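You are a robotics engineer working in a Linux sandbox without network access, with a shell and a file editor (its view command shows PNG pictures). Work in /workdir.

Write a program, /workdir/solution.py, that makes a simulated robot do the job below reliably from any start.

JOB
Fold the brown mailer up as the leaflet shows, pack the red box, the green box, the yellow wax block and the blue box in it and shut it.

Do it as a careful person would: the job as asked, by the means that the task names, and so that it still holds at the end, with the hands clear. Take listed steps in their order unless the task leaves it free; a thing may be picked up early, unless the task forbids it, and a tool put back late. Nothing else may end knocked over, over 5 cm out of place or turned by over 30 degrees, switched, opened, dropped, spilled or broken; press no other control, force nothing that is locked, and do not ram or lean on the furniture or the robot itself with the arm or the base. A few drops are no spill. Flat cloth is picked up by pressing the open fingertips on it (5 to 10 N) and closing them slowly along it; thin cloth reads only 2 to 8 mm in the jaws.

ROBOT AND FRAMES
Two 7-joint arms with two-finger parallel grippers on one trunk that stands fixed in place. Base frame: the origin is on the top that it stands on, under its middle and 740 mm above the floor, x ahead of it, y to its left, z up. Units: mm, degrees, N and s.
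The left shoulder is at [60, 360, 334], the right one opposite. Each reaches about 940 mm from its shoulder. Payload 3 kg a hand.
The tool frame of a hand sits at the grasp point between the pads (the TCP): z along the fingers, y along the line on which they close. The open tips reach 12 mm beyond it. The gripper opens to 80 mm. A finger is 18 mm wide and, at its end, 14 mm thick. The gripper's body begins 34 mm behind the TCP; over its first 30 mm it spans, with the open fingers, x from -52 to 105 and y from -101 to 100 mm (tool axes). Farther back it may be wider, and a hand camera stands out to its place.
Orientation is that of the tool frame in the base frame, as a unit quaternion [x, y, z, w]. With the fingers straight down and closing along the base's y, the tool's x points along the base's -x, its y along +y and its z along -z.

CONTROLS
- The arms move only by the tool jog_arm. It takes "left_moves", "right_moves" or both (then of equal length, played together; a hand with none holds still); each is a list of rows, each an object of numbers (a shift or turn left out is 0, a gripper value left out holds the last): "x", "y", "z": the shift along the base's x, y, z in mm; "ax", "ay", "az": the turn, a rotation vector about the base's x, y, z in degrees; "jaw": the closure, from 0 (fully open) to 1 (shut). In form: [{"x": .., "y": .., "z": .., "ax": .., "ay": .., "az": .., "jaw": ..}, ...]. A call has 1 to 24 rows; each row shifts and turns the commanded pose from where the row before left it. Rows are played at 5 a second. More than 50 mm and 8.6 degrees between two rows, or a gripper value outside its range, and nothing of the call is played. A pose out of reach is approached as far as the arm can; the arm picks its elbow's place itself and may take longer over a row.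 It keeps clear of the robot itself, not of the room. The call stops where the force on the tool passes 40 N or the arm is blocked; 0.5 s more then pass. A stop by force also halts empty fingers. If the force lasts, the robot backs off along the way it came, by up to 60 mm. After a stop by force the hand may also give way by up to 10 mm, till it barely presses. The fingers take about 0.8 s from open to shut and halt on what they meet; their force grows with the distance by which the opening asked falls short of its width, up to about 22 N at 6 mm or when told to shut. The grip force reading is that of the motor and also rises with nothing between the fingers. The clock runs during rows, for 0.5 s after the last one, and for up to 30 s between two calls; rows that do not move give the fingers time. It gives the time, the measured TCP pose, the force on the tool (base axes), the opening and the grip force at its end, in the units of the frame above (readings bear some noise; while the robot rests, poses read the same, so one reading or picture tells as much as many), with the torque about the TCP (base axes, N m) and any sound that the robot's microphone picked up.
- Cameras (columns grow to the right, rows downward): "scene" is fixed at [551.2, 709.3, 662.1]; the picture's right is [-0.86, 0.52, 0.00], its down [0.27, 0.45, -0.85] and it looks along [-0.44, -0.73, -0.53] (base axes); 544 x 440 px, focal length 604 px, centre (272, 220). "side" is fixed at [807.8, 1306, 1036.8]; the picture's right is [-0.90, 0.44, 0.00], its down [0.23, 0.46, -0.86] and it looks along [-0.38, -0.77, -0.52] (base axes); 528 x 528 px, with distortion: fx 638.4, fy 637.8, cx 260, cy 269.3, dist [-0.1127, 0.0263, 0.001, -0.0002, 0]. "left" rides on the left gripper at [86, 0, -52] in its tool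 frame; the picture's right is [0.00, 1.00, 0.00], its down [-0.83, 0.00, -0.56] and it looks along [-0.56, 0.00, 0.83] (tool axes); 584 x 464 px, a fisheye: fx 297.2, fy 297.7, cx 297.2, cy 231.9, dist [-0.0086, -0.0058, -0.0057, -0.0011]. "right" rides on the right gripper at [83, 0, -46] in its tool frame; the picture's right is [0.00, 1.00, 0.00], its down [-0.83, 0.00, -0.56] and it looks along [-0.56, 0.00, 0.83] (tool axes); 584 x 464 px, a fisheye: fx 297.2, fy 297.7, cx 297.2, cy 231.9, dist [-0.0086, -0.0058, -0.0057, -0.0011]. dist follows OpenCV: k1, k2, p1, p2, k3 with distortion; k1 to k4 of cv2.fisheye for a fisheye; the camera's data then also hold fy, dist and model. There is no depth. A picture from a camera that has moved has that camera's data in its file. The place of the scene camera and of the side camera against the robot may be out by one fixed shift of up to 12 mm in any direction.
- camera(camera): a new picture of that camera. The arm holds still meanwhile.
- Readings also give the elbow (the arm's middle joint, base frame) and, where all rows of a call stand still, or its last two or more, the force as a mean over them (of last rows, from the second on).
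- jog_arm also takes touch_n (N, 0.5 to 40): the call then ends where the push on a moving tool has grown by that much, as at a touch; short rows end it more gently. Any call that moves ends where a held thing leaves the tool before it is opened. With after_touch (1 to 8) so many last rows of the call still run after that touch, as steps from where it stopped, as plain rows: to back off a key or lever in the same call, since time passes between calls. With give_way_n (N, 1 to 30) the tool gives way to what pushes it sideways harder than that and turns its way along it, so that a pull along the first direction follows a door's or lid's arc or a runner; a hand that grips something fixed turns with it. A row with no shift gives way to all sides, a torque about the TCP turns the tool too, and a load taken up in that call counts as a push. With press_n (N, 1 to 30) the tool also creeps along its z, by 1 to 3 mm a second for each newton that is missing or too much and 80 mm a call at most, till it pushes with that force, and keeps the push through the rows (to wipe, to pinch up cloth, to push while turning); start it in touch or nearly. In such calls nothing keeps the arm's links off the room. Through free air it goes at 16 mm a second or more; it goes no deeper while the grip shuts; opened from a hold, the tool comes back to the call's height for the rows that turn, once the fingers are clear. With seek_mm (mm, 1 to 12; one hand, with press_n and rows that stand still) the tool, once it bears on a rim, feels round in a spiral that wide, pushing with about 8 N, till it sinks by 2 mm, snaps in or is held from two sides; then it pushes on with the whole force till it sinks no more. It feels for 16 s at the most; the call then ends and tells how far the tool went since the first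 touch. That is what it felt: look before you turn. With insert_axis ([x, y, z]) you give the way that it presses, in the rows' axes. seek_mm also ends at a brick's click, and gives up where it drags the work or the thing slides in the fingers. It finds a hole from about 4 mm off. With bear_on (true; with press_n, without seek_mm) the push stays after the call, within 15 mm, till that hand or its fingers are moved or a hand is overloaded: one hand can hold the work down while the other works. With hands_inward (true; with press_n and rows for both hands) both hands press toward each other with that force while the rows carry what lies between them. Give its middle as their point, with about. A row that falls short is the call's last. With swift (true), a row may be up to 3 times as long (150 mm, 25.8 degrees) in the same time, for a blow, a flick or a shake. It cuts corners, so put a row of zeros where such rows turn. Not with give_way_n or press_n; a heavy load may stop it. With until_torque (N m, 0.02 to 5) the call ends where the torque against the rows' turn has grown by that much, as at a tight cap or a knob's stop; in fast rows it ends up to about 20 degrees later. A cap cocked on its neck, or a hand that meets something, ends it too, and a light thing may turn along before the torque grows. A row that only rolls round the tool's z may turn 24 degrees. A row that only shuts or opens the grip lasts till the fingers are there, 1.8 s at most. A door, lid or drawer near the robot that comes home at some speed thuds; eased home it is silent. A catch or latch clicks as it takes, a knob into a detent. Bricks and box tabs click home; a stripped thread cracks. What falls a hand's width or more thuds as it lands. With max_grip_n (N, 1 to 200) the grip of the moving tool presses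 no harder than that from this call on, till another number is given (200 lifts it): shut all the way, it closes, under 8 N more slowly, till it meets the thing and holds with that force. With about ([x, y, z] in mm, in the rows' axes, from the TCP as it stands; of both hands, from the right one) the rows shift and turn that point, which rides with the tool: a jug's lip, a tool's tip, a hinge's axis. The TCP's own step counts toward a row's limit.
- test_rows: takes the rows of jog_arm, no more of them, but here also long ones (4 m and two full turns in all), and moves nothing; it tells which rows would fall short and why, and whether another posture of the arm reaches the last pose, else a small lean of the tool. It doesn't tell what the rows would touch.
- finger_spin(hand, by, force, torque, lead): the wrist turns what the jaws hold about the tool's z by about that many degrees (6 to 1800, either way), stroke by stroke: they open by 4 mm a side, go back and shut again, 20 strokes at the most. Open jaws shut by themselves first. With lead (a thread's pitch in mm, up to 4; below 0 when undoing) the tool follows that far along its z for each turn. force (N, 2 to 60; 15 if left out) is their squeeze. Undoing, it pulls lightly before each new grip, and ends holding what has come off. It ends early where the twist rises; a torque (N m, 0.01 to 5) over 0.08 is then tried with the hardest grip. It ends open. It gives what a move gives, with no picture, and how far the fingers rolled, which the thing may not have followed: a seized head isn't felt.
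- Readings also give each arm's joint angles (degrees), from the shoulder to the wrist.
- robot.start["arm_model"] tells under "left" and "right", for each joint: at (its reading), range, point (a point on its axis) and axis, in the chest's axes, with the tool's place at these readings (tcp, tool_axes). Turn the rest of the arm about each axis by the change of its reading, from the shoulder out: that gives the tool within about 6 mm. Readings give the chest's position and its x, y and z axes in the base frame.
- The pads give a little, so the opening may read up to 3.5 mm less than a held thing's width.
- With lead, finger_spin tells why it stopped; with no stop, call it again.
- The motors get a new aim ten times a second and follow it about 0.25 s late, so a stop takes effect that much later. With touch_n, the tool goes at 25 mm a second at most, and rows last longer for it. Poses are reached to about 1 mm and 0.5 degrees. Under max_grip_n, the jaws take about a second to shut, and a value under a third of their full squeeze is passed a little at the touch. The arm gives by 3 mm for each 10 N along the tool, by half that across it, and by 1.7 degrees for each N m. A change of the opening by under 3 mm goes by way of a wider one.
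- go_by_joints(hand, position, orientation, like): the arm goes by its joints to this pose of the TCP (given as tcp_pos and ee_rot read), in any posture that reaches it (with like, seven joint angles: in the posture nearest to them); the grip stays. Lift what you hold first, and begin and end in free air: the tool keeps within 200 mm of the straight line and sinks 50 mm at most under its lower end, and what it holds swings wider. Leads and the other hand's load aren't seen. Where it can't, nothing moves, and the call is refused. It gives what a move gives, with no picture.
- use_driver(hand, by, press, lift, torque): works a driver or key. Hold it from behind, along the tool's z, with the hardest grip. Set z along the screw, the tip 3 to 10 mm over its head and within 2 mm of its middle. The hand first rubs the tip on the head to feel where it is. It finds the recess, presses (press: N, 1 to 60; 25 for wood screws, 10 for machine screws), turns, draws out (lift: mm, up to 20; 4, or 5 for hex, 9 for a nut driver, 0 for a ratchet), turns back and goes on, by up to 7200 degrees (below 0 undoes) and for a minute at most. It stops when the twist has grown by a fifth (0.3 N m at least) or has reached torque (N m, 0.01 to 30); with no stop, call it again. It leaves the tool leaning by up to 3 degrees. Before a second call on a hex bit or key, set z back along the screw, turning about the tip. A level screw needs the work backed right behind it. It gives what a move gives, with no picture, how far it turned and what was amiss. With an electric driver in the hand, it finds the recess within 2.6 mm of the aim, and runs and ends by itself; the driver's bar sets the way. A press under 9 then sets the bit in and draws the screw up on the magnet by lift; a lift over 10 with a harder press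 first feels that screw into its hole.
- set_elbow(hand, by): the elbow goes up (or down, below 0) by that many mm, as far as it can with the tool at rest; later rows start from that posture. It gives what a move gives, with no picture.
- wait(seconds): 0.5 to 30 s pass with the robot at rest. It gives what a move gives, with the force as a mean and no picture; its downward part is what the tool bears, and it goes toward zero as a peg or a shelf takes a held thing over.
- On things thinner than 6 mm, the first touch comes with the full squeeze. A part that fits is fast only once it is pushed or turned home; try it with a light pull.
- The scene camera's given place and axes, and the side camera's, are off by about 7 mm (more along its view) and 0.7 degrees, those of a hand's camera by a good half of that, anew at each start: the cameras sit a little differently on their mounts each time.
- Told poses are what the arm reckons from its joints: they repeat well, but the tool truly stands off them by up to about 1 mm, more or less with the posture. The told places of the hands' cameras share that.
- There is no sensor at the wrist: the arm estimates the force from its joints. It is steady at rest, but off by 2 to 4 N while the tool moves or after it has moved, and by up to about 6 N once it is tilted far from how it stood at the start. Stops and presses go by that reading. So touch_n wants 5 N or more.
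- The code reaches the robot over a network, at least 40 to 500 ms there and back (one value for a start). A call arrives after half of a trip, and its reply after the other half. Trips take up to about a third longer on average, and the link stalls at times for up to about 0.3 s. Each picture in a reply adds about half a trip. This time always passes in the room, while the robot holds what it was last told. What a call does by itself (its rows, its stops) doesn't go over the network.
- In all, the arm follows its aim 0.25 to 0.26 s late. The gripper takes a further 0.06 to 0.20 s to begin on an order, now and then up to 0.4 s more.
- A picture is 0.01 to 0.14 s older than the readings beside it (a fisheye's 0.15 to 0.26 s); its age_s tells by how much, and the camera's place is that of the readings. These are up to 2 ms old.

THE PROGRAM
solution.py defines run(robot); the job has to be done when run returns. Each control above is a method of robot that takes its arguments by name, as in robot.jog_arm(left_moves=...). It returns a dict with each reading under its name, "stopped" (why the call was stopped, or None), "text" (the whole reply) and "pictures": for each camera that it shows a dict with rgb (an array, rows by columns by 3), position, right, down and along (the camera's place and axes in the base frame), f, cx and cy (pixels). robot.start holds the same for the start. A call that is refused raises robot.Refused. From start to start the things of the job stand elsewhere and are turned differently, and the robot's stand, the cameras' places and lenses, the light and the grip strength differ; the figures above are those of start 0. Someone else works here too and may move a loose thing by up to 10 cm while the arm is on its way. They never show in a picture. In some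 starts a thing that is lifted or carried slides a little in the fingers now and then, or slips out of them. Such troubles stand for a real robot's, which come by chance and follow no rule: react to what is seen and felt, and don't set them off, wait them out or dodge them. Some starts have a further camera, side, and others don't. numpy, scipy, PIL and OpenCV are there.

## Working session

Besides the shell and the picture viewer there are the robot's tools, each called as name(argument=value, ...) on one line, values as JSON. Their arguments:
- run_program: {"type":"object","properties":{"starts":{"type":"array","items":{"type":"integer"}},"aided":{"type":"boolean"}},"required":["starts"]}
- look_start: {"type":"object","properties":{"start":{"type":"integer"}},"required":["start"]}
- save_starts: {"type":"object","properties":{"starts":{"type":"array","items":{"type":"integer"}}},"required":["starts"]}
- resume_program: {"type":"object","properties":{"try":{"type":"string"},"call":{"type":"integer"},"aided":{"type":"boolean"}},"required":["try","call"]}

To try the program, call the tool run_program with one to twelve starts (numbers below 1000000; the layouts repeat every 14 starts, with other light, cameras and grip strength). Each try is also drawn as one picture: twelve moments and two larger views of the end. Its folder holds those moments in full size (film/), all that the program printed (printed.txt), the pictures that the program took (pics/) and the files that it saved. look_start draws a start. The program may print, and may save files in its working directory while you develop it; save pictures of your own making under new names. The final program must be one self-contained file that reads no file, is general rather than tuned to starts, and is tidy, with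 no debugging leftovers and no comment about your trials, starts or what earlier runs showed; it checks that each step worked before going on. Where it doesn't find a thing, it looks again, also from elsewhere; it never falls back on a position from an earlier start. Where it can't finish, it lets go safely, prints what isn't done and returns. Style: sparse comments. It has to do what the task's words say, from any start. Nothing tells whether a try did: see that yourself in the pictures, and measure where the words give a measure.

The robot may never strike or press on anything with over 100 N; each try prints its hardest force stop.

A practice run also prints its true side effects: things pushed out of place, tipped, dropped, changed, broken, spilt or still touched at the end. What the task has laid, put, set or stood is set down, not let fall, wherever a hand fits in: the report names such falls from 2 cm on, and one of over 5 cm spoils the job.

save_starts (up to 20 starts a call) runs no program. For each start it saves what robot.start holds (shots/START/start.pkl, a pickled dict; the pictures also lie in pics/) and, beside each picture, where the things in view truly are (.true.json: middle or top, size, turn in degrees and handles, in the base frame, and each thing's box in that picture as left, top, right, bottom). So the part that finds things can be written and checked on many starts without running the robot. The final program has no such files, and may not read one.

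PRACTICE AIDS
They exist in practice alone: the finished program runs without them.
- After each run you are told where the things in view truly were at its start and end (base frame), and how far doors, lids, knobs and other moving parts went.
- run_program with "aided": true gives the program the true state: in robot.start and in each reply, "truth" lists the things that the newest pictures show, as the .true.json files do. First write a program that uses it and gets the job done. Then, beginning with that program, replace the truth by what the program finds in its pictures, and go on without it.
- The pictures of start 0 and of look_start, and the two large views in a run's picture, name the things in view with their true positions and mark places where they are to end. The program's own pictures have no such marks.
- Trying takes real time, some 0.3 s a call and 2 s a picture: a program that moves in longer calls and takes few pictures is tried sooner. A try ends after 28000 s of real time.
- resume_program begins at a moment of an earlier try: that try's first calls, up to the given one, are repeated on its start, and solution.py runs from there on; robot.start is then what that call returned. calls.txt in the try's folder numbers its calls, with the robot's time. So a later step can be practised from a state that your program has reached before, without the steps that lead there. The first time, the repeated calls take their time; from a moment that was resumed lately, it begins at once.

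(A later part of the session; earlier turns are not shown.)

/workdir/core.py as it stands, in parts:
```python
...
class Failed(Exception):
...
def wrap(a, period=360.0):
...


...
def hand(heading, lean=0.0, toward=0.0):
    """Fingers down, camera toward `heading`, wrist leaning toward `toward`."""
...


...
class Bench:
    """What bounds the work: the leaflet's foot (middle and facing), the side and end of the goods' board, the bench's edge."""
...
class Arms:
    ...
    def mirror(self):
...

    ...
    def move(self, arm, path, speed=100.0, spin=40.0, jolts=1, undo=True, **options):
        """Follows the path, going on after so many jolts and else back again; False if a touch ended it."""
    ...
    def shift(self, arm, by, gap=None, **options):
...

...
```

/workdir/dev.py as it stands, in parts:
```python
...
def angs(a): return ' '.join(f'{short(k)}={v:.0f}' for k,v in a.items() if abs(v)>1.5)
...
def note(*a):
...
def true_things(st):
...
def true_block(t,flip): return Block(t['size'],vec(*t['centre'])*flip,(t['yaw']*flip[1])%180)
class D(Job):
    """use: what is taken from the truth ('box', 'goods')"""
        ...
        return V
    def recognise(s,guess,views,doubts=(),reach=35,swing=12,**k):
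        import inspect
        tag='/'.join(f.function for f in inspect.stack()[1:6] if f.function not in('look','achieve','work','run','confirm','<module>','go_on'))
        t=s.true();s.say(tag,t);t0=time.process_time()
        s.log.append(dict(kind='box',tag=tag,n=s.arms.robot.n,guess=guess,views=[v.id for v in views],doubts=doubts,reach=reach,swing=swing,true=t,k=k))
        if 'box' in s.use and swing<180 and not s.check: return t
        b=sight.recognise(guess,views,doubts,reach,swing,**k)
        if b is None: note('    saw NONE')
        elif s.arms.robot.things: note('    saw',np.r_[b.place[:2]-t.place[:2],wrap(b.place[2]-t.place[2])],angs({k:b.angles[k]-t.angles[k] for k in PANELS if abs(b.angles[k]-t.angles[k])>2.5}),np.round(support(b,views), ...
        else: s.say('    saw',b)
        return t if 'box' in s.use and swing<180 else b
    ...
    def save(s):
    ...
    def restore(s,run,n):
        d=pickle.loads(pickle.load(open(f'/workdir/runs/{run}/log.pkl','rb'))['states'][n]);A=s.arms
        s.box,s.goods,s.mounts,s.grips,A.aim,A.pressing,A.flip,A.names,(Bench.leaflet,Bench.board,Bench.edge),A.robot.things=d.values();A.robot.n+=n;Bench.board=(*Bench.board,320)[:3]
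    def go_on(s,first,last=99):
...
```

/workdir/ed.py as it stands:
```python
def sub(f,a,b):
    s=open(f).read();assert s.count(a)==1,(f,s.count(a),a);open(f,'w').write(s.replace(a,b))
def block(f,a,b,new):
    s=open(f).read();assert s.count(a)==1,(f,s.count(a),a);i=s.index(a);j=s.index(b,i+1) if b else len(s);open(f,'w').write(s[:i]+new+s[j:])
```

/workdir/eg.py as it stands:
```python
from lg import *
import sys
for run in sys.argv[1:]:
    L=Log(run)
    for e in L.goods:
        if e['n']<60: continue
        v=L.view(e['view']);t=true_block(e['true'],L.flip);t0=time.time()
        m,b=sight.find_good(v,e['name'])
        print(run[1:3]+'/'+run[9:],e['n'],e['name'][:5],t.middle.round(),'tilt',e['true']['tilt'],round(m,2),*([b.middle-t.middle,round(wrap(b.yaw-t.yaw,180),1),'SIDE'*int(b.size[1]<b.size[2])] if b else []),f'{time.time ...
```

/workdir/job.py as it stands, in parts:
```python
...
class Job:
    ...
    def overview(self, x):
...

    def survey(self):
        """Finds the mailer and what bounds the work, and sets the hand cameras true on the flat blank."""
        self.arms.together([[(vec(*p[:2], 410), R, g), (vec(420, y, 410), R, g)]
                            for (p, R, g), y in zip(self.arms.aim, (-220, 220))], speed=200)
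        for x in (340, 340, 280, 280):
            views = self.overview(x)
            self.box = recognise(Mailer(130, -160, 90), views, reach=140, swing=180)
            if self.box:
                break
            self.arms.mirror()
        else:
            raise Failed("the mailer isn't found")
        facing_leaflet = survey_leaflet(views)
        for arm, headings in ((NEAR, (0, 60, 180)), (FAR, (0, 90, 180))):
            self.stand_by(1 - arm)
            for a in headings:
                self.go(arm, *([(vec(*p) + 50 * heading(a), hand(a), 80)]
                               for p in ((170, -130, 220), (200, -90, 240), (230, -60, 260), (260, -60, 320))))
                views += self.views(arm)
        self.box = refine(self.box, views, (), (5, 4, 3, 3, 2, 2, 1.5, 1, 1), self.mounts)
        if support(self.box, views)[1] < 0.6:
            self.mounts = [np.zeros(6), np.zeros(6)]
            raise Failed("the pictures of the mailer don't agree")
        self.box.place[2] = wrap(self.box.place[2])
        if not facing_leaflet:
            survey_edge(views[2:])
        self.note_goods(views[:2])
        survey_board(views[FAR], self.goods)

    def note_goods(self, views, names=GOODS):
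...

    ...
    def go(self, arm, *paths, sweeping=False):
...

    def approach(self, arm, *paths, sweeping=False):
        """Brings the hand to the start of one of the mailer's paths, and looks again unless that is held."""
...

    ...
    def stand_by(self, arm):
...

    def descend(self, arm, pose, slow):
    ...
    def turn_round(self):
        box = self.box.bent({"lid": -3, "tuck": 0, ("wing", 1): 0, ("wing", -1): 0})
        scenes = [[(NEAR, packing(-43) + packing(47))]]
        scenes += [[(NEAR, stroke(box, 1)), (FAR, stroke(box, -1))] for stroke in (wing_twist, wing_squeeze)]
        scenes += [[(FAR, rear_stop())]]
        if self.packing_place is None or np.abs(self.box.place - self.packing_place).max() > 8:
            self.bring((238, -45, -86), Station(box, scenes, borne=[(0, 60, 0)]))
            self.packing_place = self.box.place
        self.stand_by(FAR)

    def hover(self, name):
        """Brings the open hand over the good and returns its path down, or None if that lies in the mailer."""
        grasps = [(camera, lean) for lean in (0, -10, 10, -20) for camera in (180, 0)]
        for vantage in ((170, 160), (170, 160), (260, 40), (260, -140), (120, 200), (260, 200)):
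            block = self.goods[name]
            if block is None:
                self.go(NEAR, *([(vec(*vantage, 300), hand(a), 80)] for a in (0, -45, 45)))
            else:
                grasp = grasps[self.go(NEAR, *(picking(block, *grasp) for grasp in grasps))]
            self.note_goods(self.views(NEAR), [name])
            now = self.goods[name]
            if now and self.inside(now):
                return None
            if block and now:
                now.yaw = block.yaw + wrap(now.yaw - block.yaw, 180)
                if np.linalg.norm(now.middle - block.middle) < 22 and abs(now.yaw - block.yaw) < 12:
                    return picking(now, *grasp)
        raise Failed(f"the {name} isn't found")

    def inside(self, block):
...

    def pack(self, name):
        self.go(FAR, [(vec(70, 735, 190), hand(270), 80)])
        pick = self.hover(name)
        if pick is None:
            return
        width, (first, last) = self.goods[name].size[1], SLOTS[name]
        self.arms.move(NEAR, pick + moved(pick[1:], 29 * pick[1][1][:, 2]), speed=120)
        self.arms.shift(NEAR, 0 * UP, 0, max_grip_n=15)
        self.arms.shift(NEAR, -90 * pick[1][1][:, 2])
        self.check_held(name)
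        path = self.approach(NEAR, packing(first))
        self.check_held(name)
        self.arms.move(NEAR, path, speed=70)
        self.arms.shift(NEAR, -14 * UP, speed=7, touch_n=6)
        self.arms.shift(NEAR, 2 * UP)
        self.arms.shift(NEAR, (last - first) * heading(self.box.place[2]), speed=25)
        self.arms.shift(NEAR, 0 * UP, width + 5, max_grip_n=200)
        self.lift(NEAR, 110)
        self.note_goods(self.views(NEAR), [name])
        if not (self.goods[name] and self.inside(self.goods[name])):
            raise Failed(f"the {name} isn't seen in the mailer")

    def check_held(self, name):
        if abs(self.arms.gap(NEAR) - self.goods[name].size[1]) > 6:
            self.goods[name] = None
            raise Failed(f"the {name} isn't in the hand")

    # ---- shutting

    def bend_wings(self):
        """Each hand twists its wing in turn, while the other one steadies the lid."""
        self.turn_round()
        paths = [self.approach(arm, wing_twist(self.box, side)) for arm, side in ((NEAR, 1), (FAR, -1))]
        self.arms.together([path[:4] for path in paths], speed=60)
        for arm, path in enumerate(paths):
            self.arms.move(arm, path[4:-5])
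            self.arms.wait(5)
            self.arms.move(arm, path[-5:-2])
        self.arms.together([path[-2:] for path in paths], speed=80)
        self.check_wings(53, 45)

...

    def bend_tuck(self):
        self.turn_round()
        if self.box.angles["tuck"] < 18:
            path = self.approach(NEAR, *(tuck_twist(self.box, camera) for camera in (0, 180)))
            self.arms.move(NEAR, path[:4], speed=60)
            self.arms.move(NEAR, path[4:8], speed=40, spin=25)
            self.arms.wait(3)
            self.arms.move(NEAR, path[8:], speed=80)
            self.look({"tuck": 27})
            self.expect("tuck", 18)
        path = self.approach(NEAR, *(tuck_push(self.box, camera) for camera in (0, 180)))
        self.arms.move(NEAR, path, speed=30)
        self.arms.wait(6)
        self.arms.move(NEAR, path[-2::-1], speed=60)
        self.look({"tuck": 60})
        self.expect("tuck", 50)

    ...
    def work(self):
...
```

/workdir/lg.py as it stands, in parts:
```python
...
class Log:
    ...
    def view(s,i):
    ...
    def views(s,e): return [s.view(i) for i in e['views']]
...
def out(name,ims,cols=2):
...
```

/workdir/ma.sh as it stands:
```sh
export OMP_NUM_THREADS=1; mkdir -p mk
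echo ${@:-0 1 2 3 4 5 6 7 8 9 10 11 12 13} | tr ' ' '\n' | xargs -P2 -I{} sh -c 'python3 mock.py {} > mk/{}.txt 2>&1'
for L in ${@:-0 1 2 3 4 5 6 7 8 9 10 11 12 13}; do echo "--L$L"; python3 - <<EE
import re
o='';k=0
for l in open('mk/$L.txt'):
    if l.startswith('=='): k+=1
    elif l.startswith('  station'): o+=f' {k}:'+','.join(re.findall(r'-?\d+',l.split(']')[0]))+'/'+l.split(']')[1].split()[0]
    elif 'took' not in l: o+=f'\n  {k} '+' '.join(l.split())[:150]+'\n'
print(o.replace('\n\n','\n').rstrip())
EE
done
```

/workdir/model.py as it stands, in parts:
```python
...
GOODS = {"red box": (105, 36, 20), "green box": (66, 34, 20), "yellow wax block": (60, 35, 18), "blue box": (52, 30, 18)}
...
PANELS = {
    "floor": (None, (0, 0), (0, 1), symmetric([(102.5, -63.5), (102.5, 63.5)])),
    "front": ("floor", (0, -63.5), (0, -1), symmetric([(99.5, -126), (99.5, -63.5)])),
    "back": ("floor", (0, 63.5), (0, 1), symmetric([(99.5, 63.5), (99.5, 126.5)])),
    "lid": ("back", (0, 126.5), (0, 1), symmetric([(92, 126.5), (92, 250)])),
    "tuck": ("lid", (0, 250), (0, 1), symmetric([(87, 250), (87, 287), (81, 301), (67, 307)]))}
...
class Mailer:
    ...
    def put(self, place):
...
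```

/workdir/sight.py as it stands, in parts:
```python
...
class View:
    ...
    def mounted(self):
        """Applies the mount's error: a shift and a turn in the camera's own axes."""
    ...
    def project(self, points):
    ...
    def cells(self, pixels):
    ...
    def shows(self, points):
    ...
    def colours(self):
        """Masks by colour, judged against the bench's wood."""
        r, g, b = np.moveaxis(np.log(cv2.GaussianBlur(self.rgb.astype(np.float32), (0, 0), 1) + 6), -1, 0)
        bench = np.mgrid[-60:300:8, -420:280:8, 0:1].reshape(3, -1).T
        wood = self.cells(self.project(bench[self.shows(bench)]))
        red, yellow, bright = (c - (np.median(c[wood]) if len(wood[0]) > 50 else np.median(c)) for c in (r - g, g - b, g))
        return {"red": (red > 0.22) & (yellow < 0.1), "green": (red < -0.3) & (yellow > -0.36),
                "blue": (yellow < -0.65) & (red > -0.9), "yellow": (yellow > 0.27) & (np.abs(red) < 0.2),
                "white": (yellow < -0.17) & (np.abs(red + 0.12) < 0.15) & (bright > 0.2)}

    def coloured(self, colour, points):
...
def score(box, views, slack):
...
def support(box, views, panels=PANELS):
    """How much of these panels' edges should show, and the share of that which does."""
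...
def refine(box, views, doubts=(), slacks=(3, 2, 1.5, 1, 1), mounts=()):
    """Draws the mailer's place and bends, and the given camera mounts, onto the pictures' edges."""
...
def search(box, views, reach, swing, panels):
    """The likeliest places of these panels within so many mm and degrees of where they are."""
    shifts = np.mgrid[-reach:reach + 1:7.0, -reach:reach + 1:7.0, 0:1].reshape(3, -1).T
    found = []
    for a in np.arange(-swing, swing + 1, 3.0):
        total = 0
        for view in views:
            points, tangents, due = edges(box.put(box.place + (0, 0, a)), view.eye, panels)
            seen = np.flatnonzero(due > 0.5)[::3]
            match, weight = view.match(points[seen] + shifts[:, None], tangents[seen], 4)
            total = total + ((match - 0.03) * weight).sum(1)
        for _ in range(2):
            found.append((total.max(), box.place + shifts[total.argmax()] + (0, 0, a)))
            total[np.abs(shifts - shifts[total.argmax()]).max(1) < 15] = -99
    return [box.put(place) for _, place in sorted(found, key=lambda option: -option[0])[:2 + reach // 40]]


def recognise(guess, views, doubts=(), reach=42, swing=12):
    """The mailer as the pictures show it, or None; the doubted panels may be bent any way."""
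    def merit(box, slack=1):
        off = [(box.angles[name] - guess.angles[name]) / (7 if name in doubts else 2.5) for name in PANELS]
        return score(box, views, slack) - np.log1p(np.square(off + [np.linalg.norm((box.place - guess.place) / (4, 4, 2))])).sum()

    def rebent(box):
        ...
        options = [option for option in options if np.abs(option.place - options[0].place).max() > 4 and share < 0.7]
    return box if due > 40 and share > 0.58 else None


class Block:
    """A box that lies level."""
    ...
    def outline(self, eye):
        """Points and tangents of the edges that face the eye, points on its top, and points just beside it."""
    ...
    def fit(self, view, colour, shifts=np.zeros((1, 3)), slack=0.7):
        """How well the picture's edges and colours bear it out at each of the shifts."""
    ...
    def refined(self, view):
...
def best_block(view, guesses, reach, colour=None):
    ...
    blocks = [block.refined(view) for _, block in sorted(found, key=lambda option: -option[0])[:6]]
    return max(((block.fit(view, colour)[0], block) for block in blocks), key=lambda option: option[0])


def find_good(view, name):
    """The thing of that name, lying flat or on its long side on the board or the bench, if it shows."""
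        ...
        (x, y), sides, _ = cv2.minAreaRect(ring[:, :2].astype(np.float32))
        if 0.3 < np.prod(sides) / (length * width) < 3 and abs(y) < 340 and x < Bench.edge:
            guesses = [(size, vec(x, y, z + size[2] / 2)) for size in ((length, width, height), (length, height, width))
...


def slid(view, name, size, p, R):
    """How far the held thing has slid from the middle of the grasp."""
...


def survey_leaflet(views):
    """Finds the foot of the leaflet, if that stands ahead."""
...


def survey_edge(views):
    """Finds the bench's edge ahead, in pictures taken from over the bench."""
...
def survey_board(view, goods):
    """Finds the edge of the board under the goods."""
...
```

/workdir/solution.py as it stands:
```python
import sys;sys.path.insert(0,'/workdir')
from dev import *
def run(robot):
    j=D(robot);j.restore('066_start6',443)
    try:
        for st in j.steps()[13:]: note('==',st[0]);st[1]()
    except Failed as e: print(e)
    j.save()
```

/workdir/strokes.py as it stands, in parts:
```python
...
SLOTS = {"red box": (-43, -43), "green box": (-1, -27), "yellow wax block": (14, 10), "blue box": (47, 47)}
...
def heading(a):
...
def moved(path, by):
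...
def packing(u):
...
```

```bash
cd /workdir; cat > t.py <<'E'
from lg import *
ims=[]
for run in ('066_start6','070_start2'):
  L=Log(run)
  for e,name in zip([e for e in L.boxes if e['tag']=='approach/pack'],GOODS):
    v=L.views(e)[0];p,R=L.d['pics'][e['views'][0]]['pose'][0];size=vec(*GOODS[name])
    block = Block(size, p + (1 - size[2] / 2) * UP, np.degrees(np.arctan2(R[1, 0], R[0, 0])))
    im=v.rgb.copy()
    for q in v.project(block.outline(v.eye)[0]): cv2.circle(im,tuple(q.round().astype(int)),1,(0,255,255),-1)
    ims.append(im[140:420,170:430])
out('s',ims,4)
E
python3 t.py
```

```text
(no output)
```

View /workdir/v/s.png

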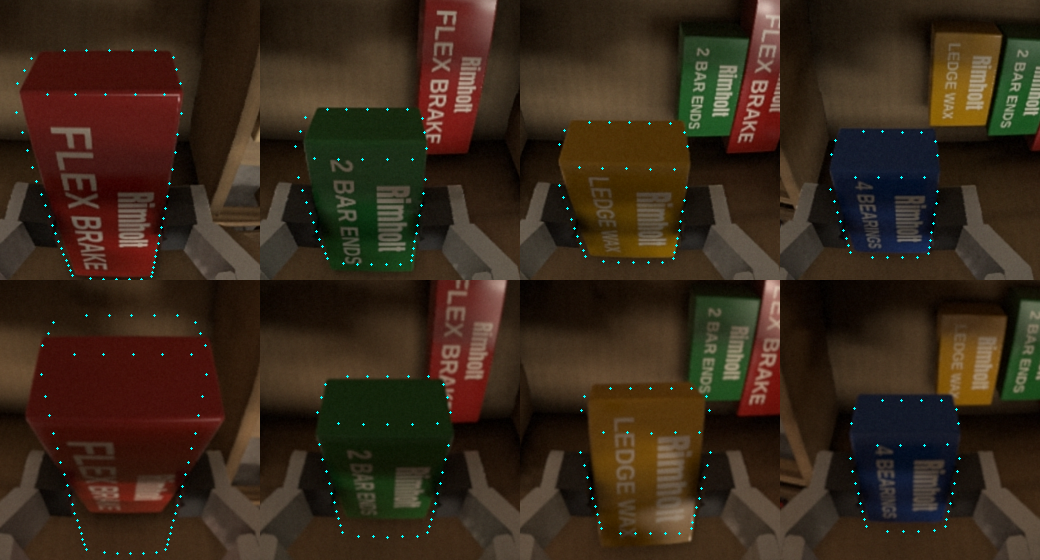

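```bash
cd /workdir; python3 - <<'E'
from ed import *
block('sight.py','def slid(','def survey_leaflet(','')
block('job.py','    def pack(self, name):','    # ---- shutting','''    def pack(self, name):
        self.turn_round()
        self.go(FAR, [(vec(70, 735, 190), hand(270), 80)])
        pick = self.hover(name)
        if pick is None:
            return
        (p, R, _), width, (first, last) = pick[1], self.goods[name].size[1], SLOTS[name]
        lift = [(p + depth * R[:, 2], R, 0) for depth in (29, -61)]
        self.arms.move(NEAR, pick + moved(pick[1:], lift[0][0] - p), speed=120)
        try:
            self.arms.move(NEAR, lift[:1], max_grip_n=15)
            self.arms.move(NEAR, lift[1:])
            self.check_held(name)
            path = self.approach(NEAR, packing(first))
            self.check_held(name)
            self.arms.move(NEAR, path, speed=70)
        except Failed:
            if abs(self.arms.gap(NEAR) - width) < 6:
                self.go(NEAR, lift[::-1])
                self.descend(NEAR, lift[0], 5)
            raise
        self.arms.shift(NEAR, -14 * UP, speed=7, touch_n=6)
        self.arms.shift(NEAR, 2 * UP)
        self.arms.shift(NEAR, (last - first) * heading(self.box.place[2]), speed=25)
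        self.arms.shift(NEAR, 0 * UP, width + 5, max_grip_n=200)
        self.lift(NEAR, 110)
        self.note_goods(self.views(NEAR), [name])
        if not (self.goods[name] and self.inside(self.goods[name])):
            raise Failed(f"the {name} isn't seen in the mailer")

    def check_held(self, name):
        if abs(self.arms.gap(NEAR) - self.goods[name].size[1]) > 6:
            self.goods[name] = None
            raise Failed(f"the {name} isn't in the hand")

''')
sub('job.py','''            self.packing_place = self.box.place
        self.stand_by(FAR)
''','''            self.packing_place = self.box.place
            self.stand_by(FAR)
''')
sub('job.py','''steadies the lid."""
        self.turn_round()
''','''steadies the lid."""
        self.stand_by(FAR)
        self.turn_round()
''')
sub('job.py','''    def bend_tuck(self):
''','''    def bend_tuck(self):
        self.stand_by(FAR)
''')
sub('job.py','''for vantage in ((170, 160), (170, 160), (260, 40), (260, -140), (120, 200), (260, 200)):''','''for vantage in ((170, 160), (170, 160), (220, 40), (200, -140), (120, 200), (260, 200), (260, 40), (170, 160)):''')
sub('dev.py','def recognise(s,guess,views,doubts=(),reach=35','def recognise(s,guess,views,doubts=(),reach=42')
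sub('dev.py',"d.values();A.robot.n+=n;","d.values();A.robot.n+=n;s.packing_place=s.box.place if abs(s.box.place[2]+86)<25 and s.box.angles['inner',1]>50 else None;")
E
cat > es.py <<'E'
from lg import *
import sys
for run in sys.argv[1:]:
    L=Log(run);e=L.boxes[0] if L.flip[1]>0 else L.boxes[1];old=np.array(L.mounts);L.mounts=[np.zeros(6),np.zeros(6)];ob=L.d['bench'];t0=time.time()
    first=None if L.flip[1]>0 else sight.recognise(e['guess'],L.views(L.boxes[0]),(),140,180)
    V=L.views(e);b=sight.recognise(e['guess'],V,(),140,180);t=e['true']
    if b is None: print(run,'NONE',support(refine(t,V),V));continue
    s0=support(b,V)[1];lf=survey_leaflet(V);V+=[L.view(e['views'][-1]+1+k) for k in range(6)]
    b=refine(b,V,(),(5,4,3,3,2,2,1.5,1,1),L.mounts)
    if not lf: survey_edge(V[2:])
    G={n:max((find_good(v,n) for v in V[:2]),key=lambda o:o[0])[1] for n in GOODS};Bench.board=(70,0,320);survey_board(V[1],G);T=true_things(int(run[9:]))
    print(run,first and 'FALSE',round(s0,2),round(support(b,V)[1],2),wrap(b.place-t.place),np.abs(old-L.mounts).max(0),Bench.edge,np.subtract(Bench.board[:1],ob[1][:1]),[g and int(np.linalg.norm(g.middle-true_block(T[n],L.flip).middle)) for n,g in G.items()],f'{time.time()-t0:.0f}s')
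E
export OMP_NUM_THREADS=1; python3 es.py 062_start{0,11,1,12} 066_start{2,4} > a.txt 2>&1 & python3 es.py 061_start{15,16,18,20,25,26} > b.txt 2>&1; wait; cat a.txt b.txt | tr -s ' '
```

```text
062_start0 None 0.6 0.89 [ 0.4 -0.3 -0.1] [0.6 2.3 1.4 0.2 0.1 0.2] 303.0 [-0.1] [13, 14, 1, 13] 24s
062_start11 None 0.69 0.86 [0.1 0.6 0.2] [1. 0.7 1.5 0. 0.2 0.1] 303.0 [0.2] [13, 12, 1, 11] 27s
062_start1 None 0.84 0.86 [ 0.2 -0.3 0.3] [0.6 1.6 1.7 0. 0.1 0.1] 700.0 [0.6] [13, 13, 14, None] 47s
062_start12 None 0.89 0.86 [ 0.7 -0.9 0.1] [0.7 1. 1.2 0.1 0.1 0.2] 700.0 [0.] [12, 13, 16, None] 44s
066_start2 None 0.9 0.88 [-0.6 0.5 -0.4] [0.4 1.3 0.8 0.1 0.1 0.1] 303.0 [-0.1] [13, 13, 11, 12] 24s
066_start4 None 0.69 0.85 [ 0.8 0.1 -0. ] [0.5 2.5 1.6 0.2 0.1 0.2] 700.0 [-0.8] [12, 14, 28, None] 47s
Traceback (most recent call last):
 File "/workdir/es.py", line 4, in <module>
 L=Log(run);e=L.boxes[0] if L.flip[1]>0 else L.boxes[1];old=np.array(L.mounts);L.mounts=[np.zeros(6),np.zeros(6)];ob=L.d['bench'];t0=time.time()
 File "/workdir/lg.py", line 5, in __init__
 s.run=run;s.d=pickle.load(open(f'/workdir/runs/{run}/log.pkl','rb'));s.log=s.d['log'];s.mounts=s.d['mounts'];s.flip=s.d['flip'];s.cache={}
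 ~~~^^^^^^^
TypeError: list indices must be integers or slices, not str
```

```bash
cd /workdir; python3 - <<'E'
from ed import *
sub('sight.py','doubts=(), reach=42, swing=12):','doubts=(), reach=42, swing=12, least=0.58):')
sub('sight.py','share > 0.58 else','share > least else')
sub('job.py','reach=140, swing=180)','reach=140, swing=180, least=0.45)')
sub('sight.py','''return max(((block.fit(view, colour)[0], block) for''','''return max(((block.fit(view, colour)[0] + (block.middle - block.size / 2)[2] / 200, block) for''')
sub('es.py',"L.views(L.boxes[0]),(),140,180)","L.views(L.boxes[0]),(),140,180,0);first=first and np.round(support(first,L.views(L.boxes[0])),2).tolist()")
sub('es.py',"first and 'FALSE'","first")
sub('es.py',"V,(),140,180)","V,(),140,180,.45)")
open('es.py','a').write('''    new=[m.copy() for m in L.mounts];R={0:[],1:[]}
    for e in L.boxes[2:40:2]:
        V=L.views(e)
        for k,ms in enumerate((old,new)):
            for m,x in zip(L.mounts,ms): m[:]=x
            for v in V: v.mounted()
            b=refine(e['true'],V);R[k].append([*(b.place-e['true'].place),support(b,V)[1]*10])
    print('   rms old/new',*[np.sqrt(np.square(R[k]).mean(0)) for k in R])
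''')
E
export OMP_NUM_THREADS=1; python3 es.py 062_start{0,1} 066_start4 > a.txt 2>&1 & python3 es.py 070_start{4,12,6} > b.txt 2>&1; wait; cat a.txt b.txt | tr -s ' '
```

```text
062_start0 None 0.6 0.89 [ 0.4 -0.3 -0.1] [0.6 2.3 1.4 0.2 0.1 0.2] 303.0 [-0.1] [1, 3, 1, 2] 25s
 rms old/new [0.8 1.5 0.5 6.2] [0.7 1. 0.6 6.4]
062_start1 [353.67, 0.43] 0.84 0.86 [ 0.2 -0.3 0.3] [0.6 1.6 1.7 0. 0.1 0.1] 700.0 [0.7] [1, 1, 1, None] 40s
 rms old/new [1.7 1.5 0.3 8.3] [1.1 1.1 0.3 8.4]
066_start4 [296.27, 0.38] 0.69 0.85 [ 0.8 0.1 -0. ] [0.5 2.5 1.6 0.2 0.1 0.2] 700.0 [-0.8] [0, 0, 15, None] 40s
 rms old/new [1.1 0.8 0.1 8.5] [1. 0.7 0.1 8.7]
070_start4 [336.69, 0.44] 0.7 0.86 [ 0.8 0.1 -0.1] [0.5 2.3 1.8 0.2 0.1 0.2] 700.0 [-0.7] [0, 0, 20, None] 43s
 rms old/new [1.5 0.9 0.2 8.3] [1.1 0.6 0.3 8.6]
070_start12 [298.89, 0.51] 0.85 0.86 [ 0.6 -0.6 0. ] [0.9 1. 1.1 0.1 0.1 0.1] 700.0 [0.2] [2, 2, 16, None] 40s
 rms old/new [1.1 1.5 0.3 8.5] [1.4 1.5 0.3 8.4]
070_start6 None 0.84 0.9 [ 0.2 0.1 -0.4] [0.5 0.4 0.8 0.1 0.1 0.1] 303.0 [-0.9] [1, 1, 1, 1] 23s
 rms old/new [0.7 0.7 0.3 8.1] [0.6 0.6 0.3 8.1]
```

```bash
cd /workdir; python3 - <<'E'
from ed import *
block('job.py','        for x in (340, 340, 280, 280):','        facing_leaflet =','''        for x in (340, 280):
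            views = self.overview(x)
            found = [box for y in (-160, 160) if (box := recognise(Mailer(130, y, 90), views, (), 133, 180, least=0.45))]
            if found:
                break
        else:
            raise Failed("the mailer isn't found")
        self.box = max(found, key=lambda box: score(box, views, 2))
        if self.box.place[1] > 0:
            self.arms.mirror()
            self.box, views = self.box.put((0, 0, 180) + self.box.place * (1, -1, -1)), self.views()
''')
sub('job.py','if support(self.box, views)[1] < 0.6:','if support(self.box, views)[1] < 0.68:')
sub('sight.py','''seen = np.flatnonzero(due > 0.5)[::3]''','''seen = np.flatnonzero(due > 0.5)[::3 + swing // 90]''')
sub('dev.py',"""note('    saw',np.r_[b.place[:2]-t.place[:2],wrap(b.place[2]-t.place[2])],angs({k:b.angles[k]-t.angles[k] for k in PANELS if abs(b.angles[k]-t.angles[k])>2.5}),np.round(support(b,views),2).tolist(),f'{time.process_time()-t0:.1f}s')""","""
            d=np.r_[b.place[:2]-t.place[:2],wrap(b.place[2]-t.place[2])];da=angs({k:b.angles[k]-t.angles[k] for k in PANELS if abs(b.angles[k]-t.angles[k])>(4 if isinstance(k,str) else 9) and not (k[0] in('rim','inner','front ear','back ear') and t.angles['outer',k[1]]>80)});su=support(b,views)[1]
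            if np.abs(d*(1,1,2)).max()>2.2 or da or su<.68: note('    saw',d,da,round(su,2))""")
E
cat > s_dev.py <<'E'
import sys;sys.path.insert(0,'/workdir')
from dev import *
def run(robot):
    j=D(robot,use=())
    try: j.work()
    finally: j.save()
E
cp s_dev.py solution.py
cat > t.py <<'E'
from lg import *
for run in ('070_start12','062_start0'):
    L=Log(run);L.mounts=[np.zeros(6)]*2;V=L.views(L.boxes[0]);t=time.time()
    F=[sight.recognise(Mailer(130,y,90),V,(),133,180,.45) for y in (-160,160)]
    print([b and (b.place,round(score(b,V,2))) for b in F],L.boxes[0]['true'].place,L.boxes[1]['true'].place,time.time()-t)
L=Log('070_start4');V=L.views(L.boxes[1]);out('s',[v.rgb for v in V])
E
export OMP_NUM_THREADS=1; (timeout 300 ./ma.sh 3 > a.txt &  python3 t.py; wait; cat a.txt)
```

```text
[(array([ 33.1, -58. ,  87. ]), 7), (array([ 45.3, 198.9, 268. ]), 63)] [ 42. 193. -92.] [  42. -193.  -88.] 21.05517578125
[(array([ 138.7, -198.8,   85.1]), 35), None] [ 142. -195.   87.] [ 142. -195.   87.] 21.30408477783203
--L3
 2:241,-165,98/12.0 3:225,-130,222/12.0 4:276,-191,82/12.0 6:295,-45,126/12.0 7:260,-105,112/12.0 9:265,-105,88/12.0 10:238,-45,-86/7.4
  19 The mailer is folded, packed and shut.
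  19 819.2 372
```

View /workdir/v/s.png

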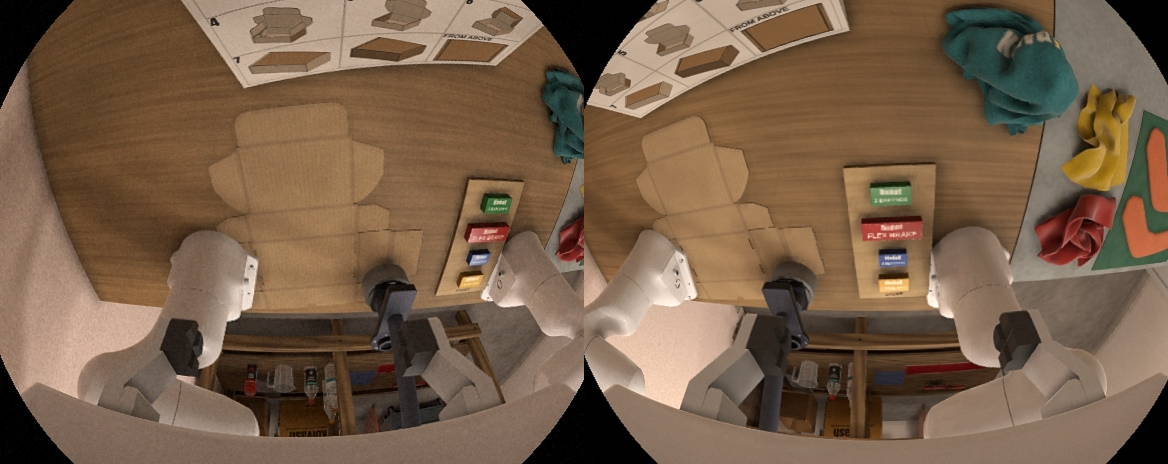

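```bash
cd /workdir; cat > t.py <<'E'
from lg import *
for run in ('070_start4','070_start12','062_start1','062_start0','070_start6'):
    L=Log(run);V=L.views(L.boxes[int(L.flip[1]<0)]);v=V[1];T=true_things(int(run[9:]))
    r,g,b=np.moveaxis(np.log(cv2.GaussianBlur(v.rgb.astype(np.float32),(0,0),1)+6),-1,0)
    bench=np.mgrid[-60:300:8,-420:280:8,0:1].reshape(3,-1).T;wood=v.cells(v.project(bench[v.shows(bench)]))
    red,yel=(c-np.median(c[wood]) for c in (r-g,g-b))
    for n in ('blue box','yellow wax block'):
        t=true_block(T[n],L.flip);top=t.outline(v.eye)[2];c=v.cells(v.project(top))
        print(run,n[:4],t.middle,v.coloured(n.split()[0],top).mean().round(2),np.percentile(yel[c],[20,50,80]).round(2).tolist(),np.median(red[c]).round(2),t.refined(v).fit(v,n.split()[0]).round(2).tolist(),v.shows(top).mean(),find_good(v,n)[0])
E
python3 t.py | sed 's/\(\.[0-9][0-9]\)[0-9]*/\1/g'
```

```text
070_start4 blue [ 74. 209.  21.] 0.06 [-0.6, -0.54, -0.38] -0.28 [0.36] 1.0 0.4
070_start4 yell [ 10. 212.  21.] 0.0 [0.01, 0.04, 0.13] -0.04 [0.28] 1.0 0.42
070_start12 blue [ 85. 184.  21.] 0.11 [-0.62, -0.55, -0.47] -0.29 [0.46] 1.0 0.4
070_start12 yell [ 21. 195.  21.] 0.06 [0.07, 0.11, 0.17] -0.03 [0.34] 1.0 0.51
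062_start1 blue [133. 149.  21.] 0.33 [-0.69, -0.62, -0.56] -0.33 [0.45] 1.0 0.4
062_start1 yell [ 68. 147.  21.] 0.81 [0.27, 0.34, 0.41] 0.03 [0.56] 1.0 0.66
062_start0 blue [164. 178.  21.] 0.56 [-0.86, -0.68, -0.51] -0.38 [0.59] 1.0 0.68
062_start0 yell [229. 177.  21.] 0.86 [0.32, 0.49, 1.07] 0.02 [0.75] 1.0 0.81
070_start6 blue [140. 181.  21.] 0.5 [-0.88, -0.65, -0.5] -0.41 [0.59] 1.0 0.65
070_start6 yell [204. 187.  21.] 0.86 [0.43, 0.61, 0.88] 0.04 [0.77] 1.0 0.82
```

```bash
cd /workdir; python3 - <<'E'
from ed import *
sub('sight.py','"blue": (yellow < -0.65)','"blue": (yellow < -0.52)')
sub('sight.py','if 0.3 < np.prod(sides)','if 0.15 < np.prod(sides)')
E
python3 t.py | sed 's/\(\.[0-9][0-9]\)[0-9]*/\1/g' | awk '{print $1,$2,$NF}' | tr '\n' '|'; OMP_NUM_THREADS=1 python3 eg.py 066_start6 070_start2 | tr -s ' ' | grep -E "blue|yell" | cut -d']' -f2- | tr '\n' '|'
```

```text
070_start4 blue 0.68|070_start4 yell 0.42|070_start12 blue 0.80|070_start12 yell 0.51|062_start1 blue 0.80|062_start1 yell 0.66|062_start0 blue 0.74|062_start0 yell 0.81|070_start6 blue 0.75|070_start6 yell 0.82| tilt 0 0.71 [ 0.2 2. -0.1] 0.6 0s| tilt 0 0.79 [ 0.1 0.7 -1.5] 0.5 0s| tilt 0 0.88 [-0.4 0.9 -0. ] -0.3 0s| tilt 0 0.83 [ 0.5 0.9 -1.5] 0.6 0s| tilt 0 0.75 [-0.3 0.3 -0.1] -0.9 0s| tilt 13 0.58 [-2.5 0.6 -6.5] 2.0 0s| tilt 13 0.74 [ 0. -3.1 3.9] -0.0 0s| tilt 0 0.67 [ 0. -0.3 -1.5] 0.3 0s| tilt 0 0.88 [-0.3 -0.6 -0.1] -0.5 0s| tilt 0 0.78 [-4.9 0.3 9. ] 0.5 0s|
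```

```bash
cd /workdir; sed -i 's|(block.middle - block.size / 2)\[2\] / 200|(block.middle - block.size / 2)[2] / 400|' sight.py
python3 -c "import job,dev"; cat solution.py
```

```text
import sys;sys.path.insert(0,'/workdir')
from dev import *
def run(robot):
    j=D(robot,use=())
    try: j.work()
    finally: j.save()
```

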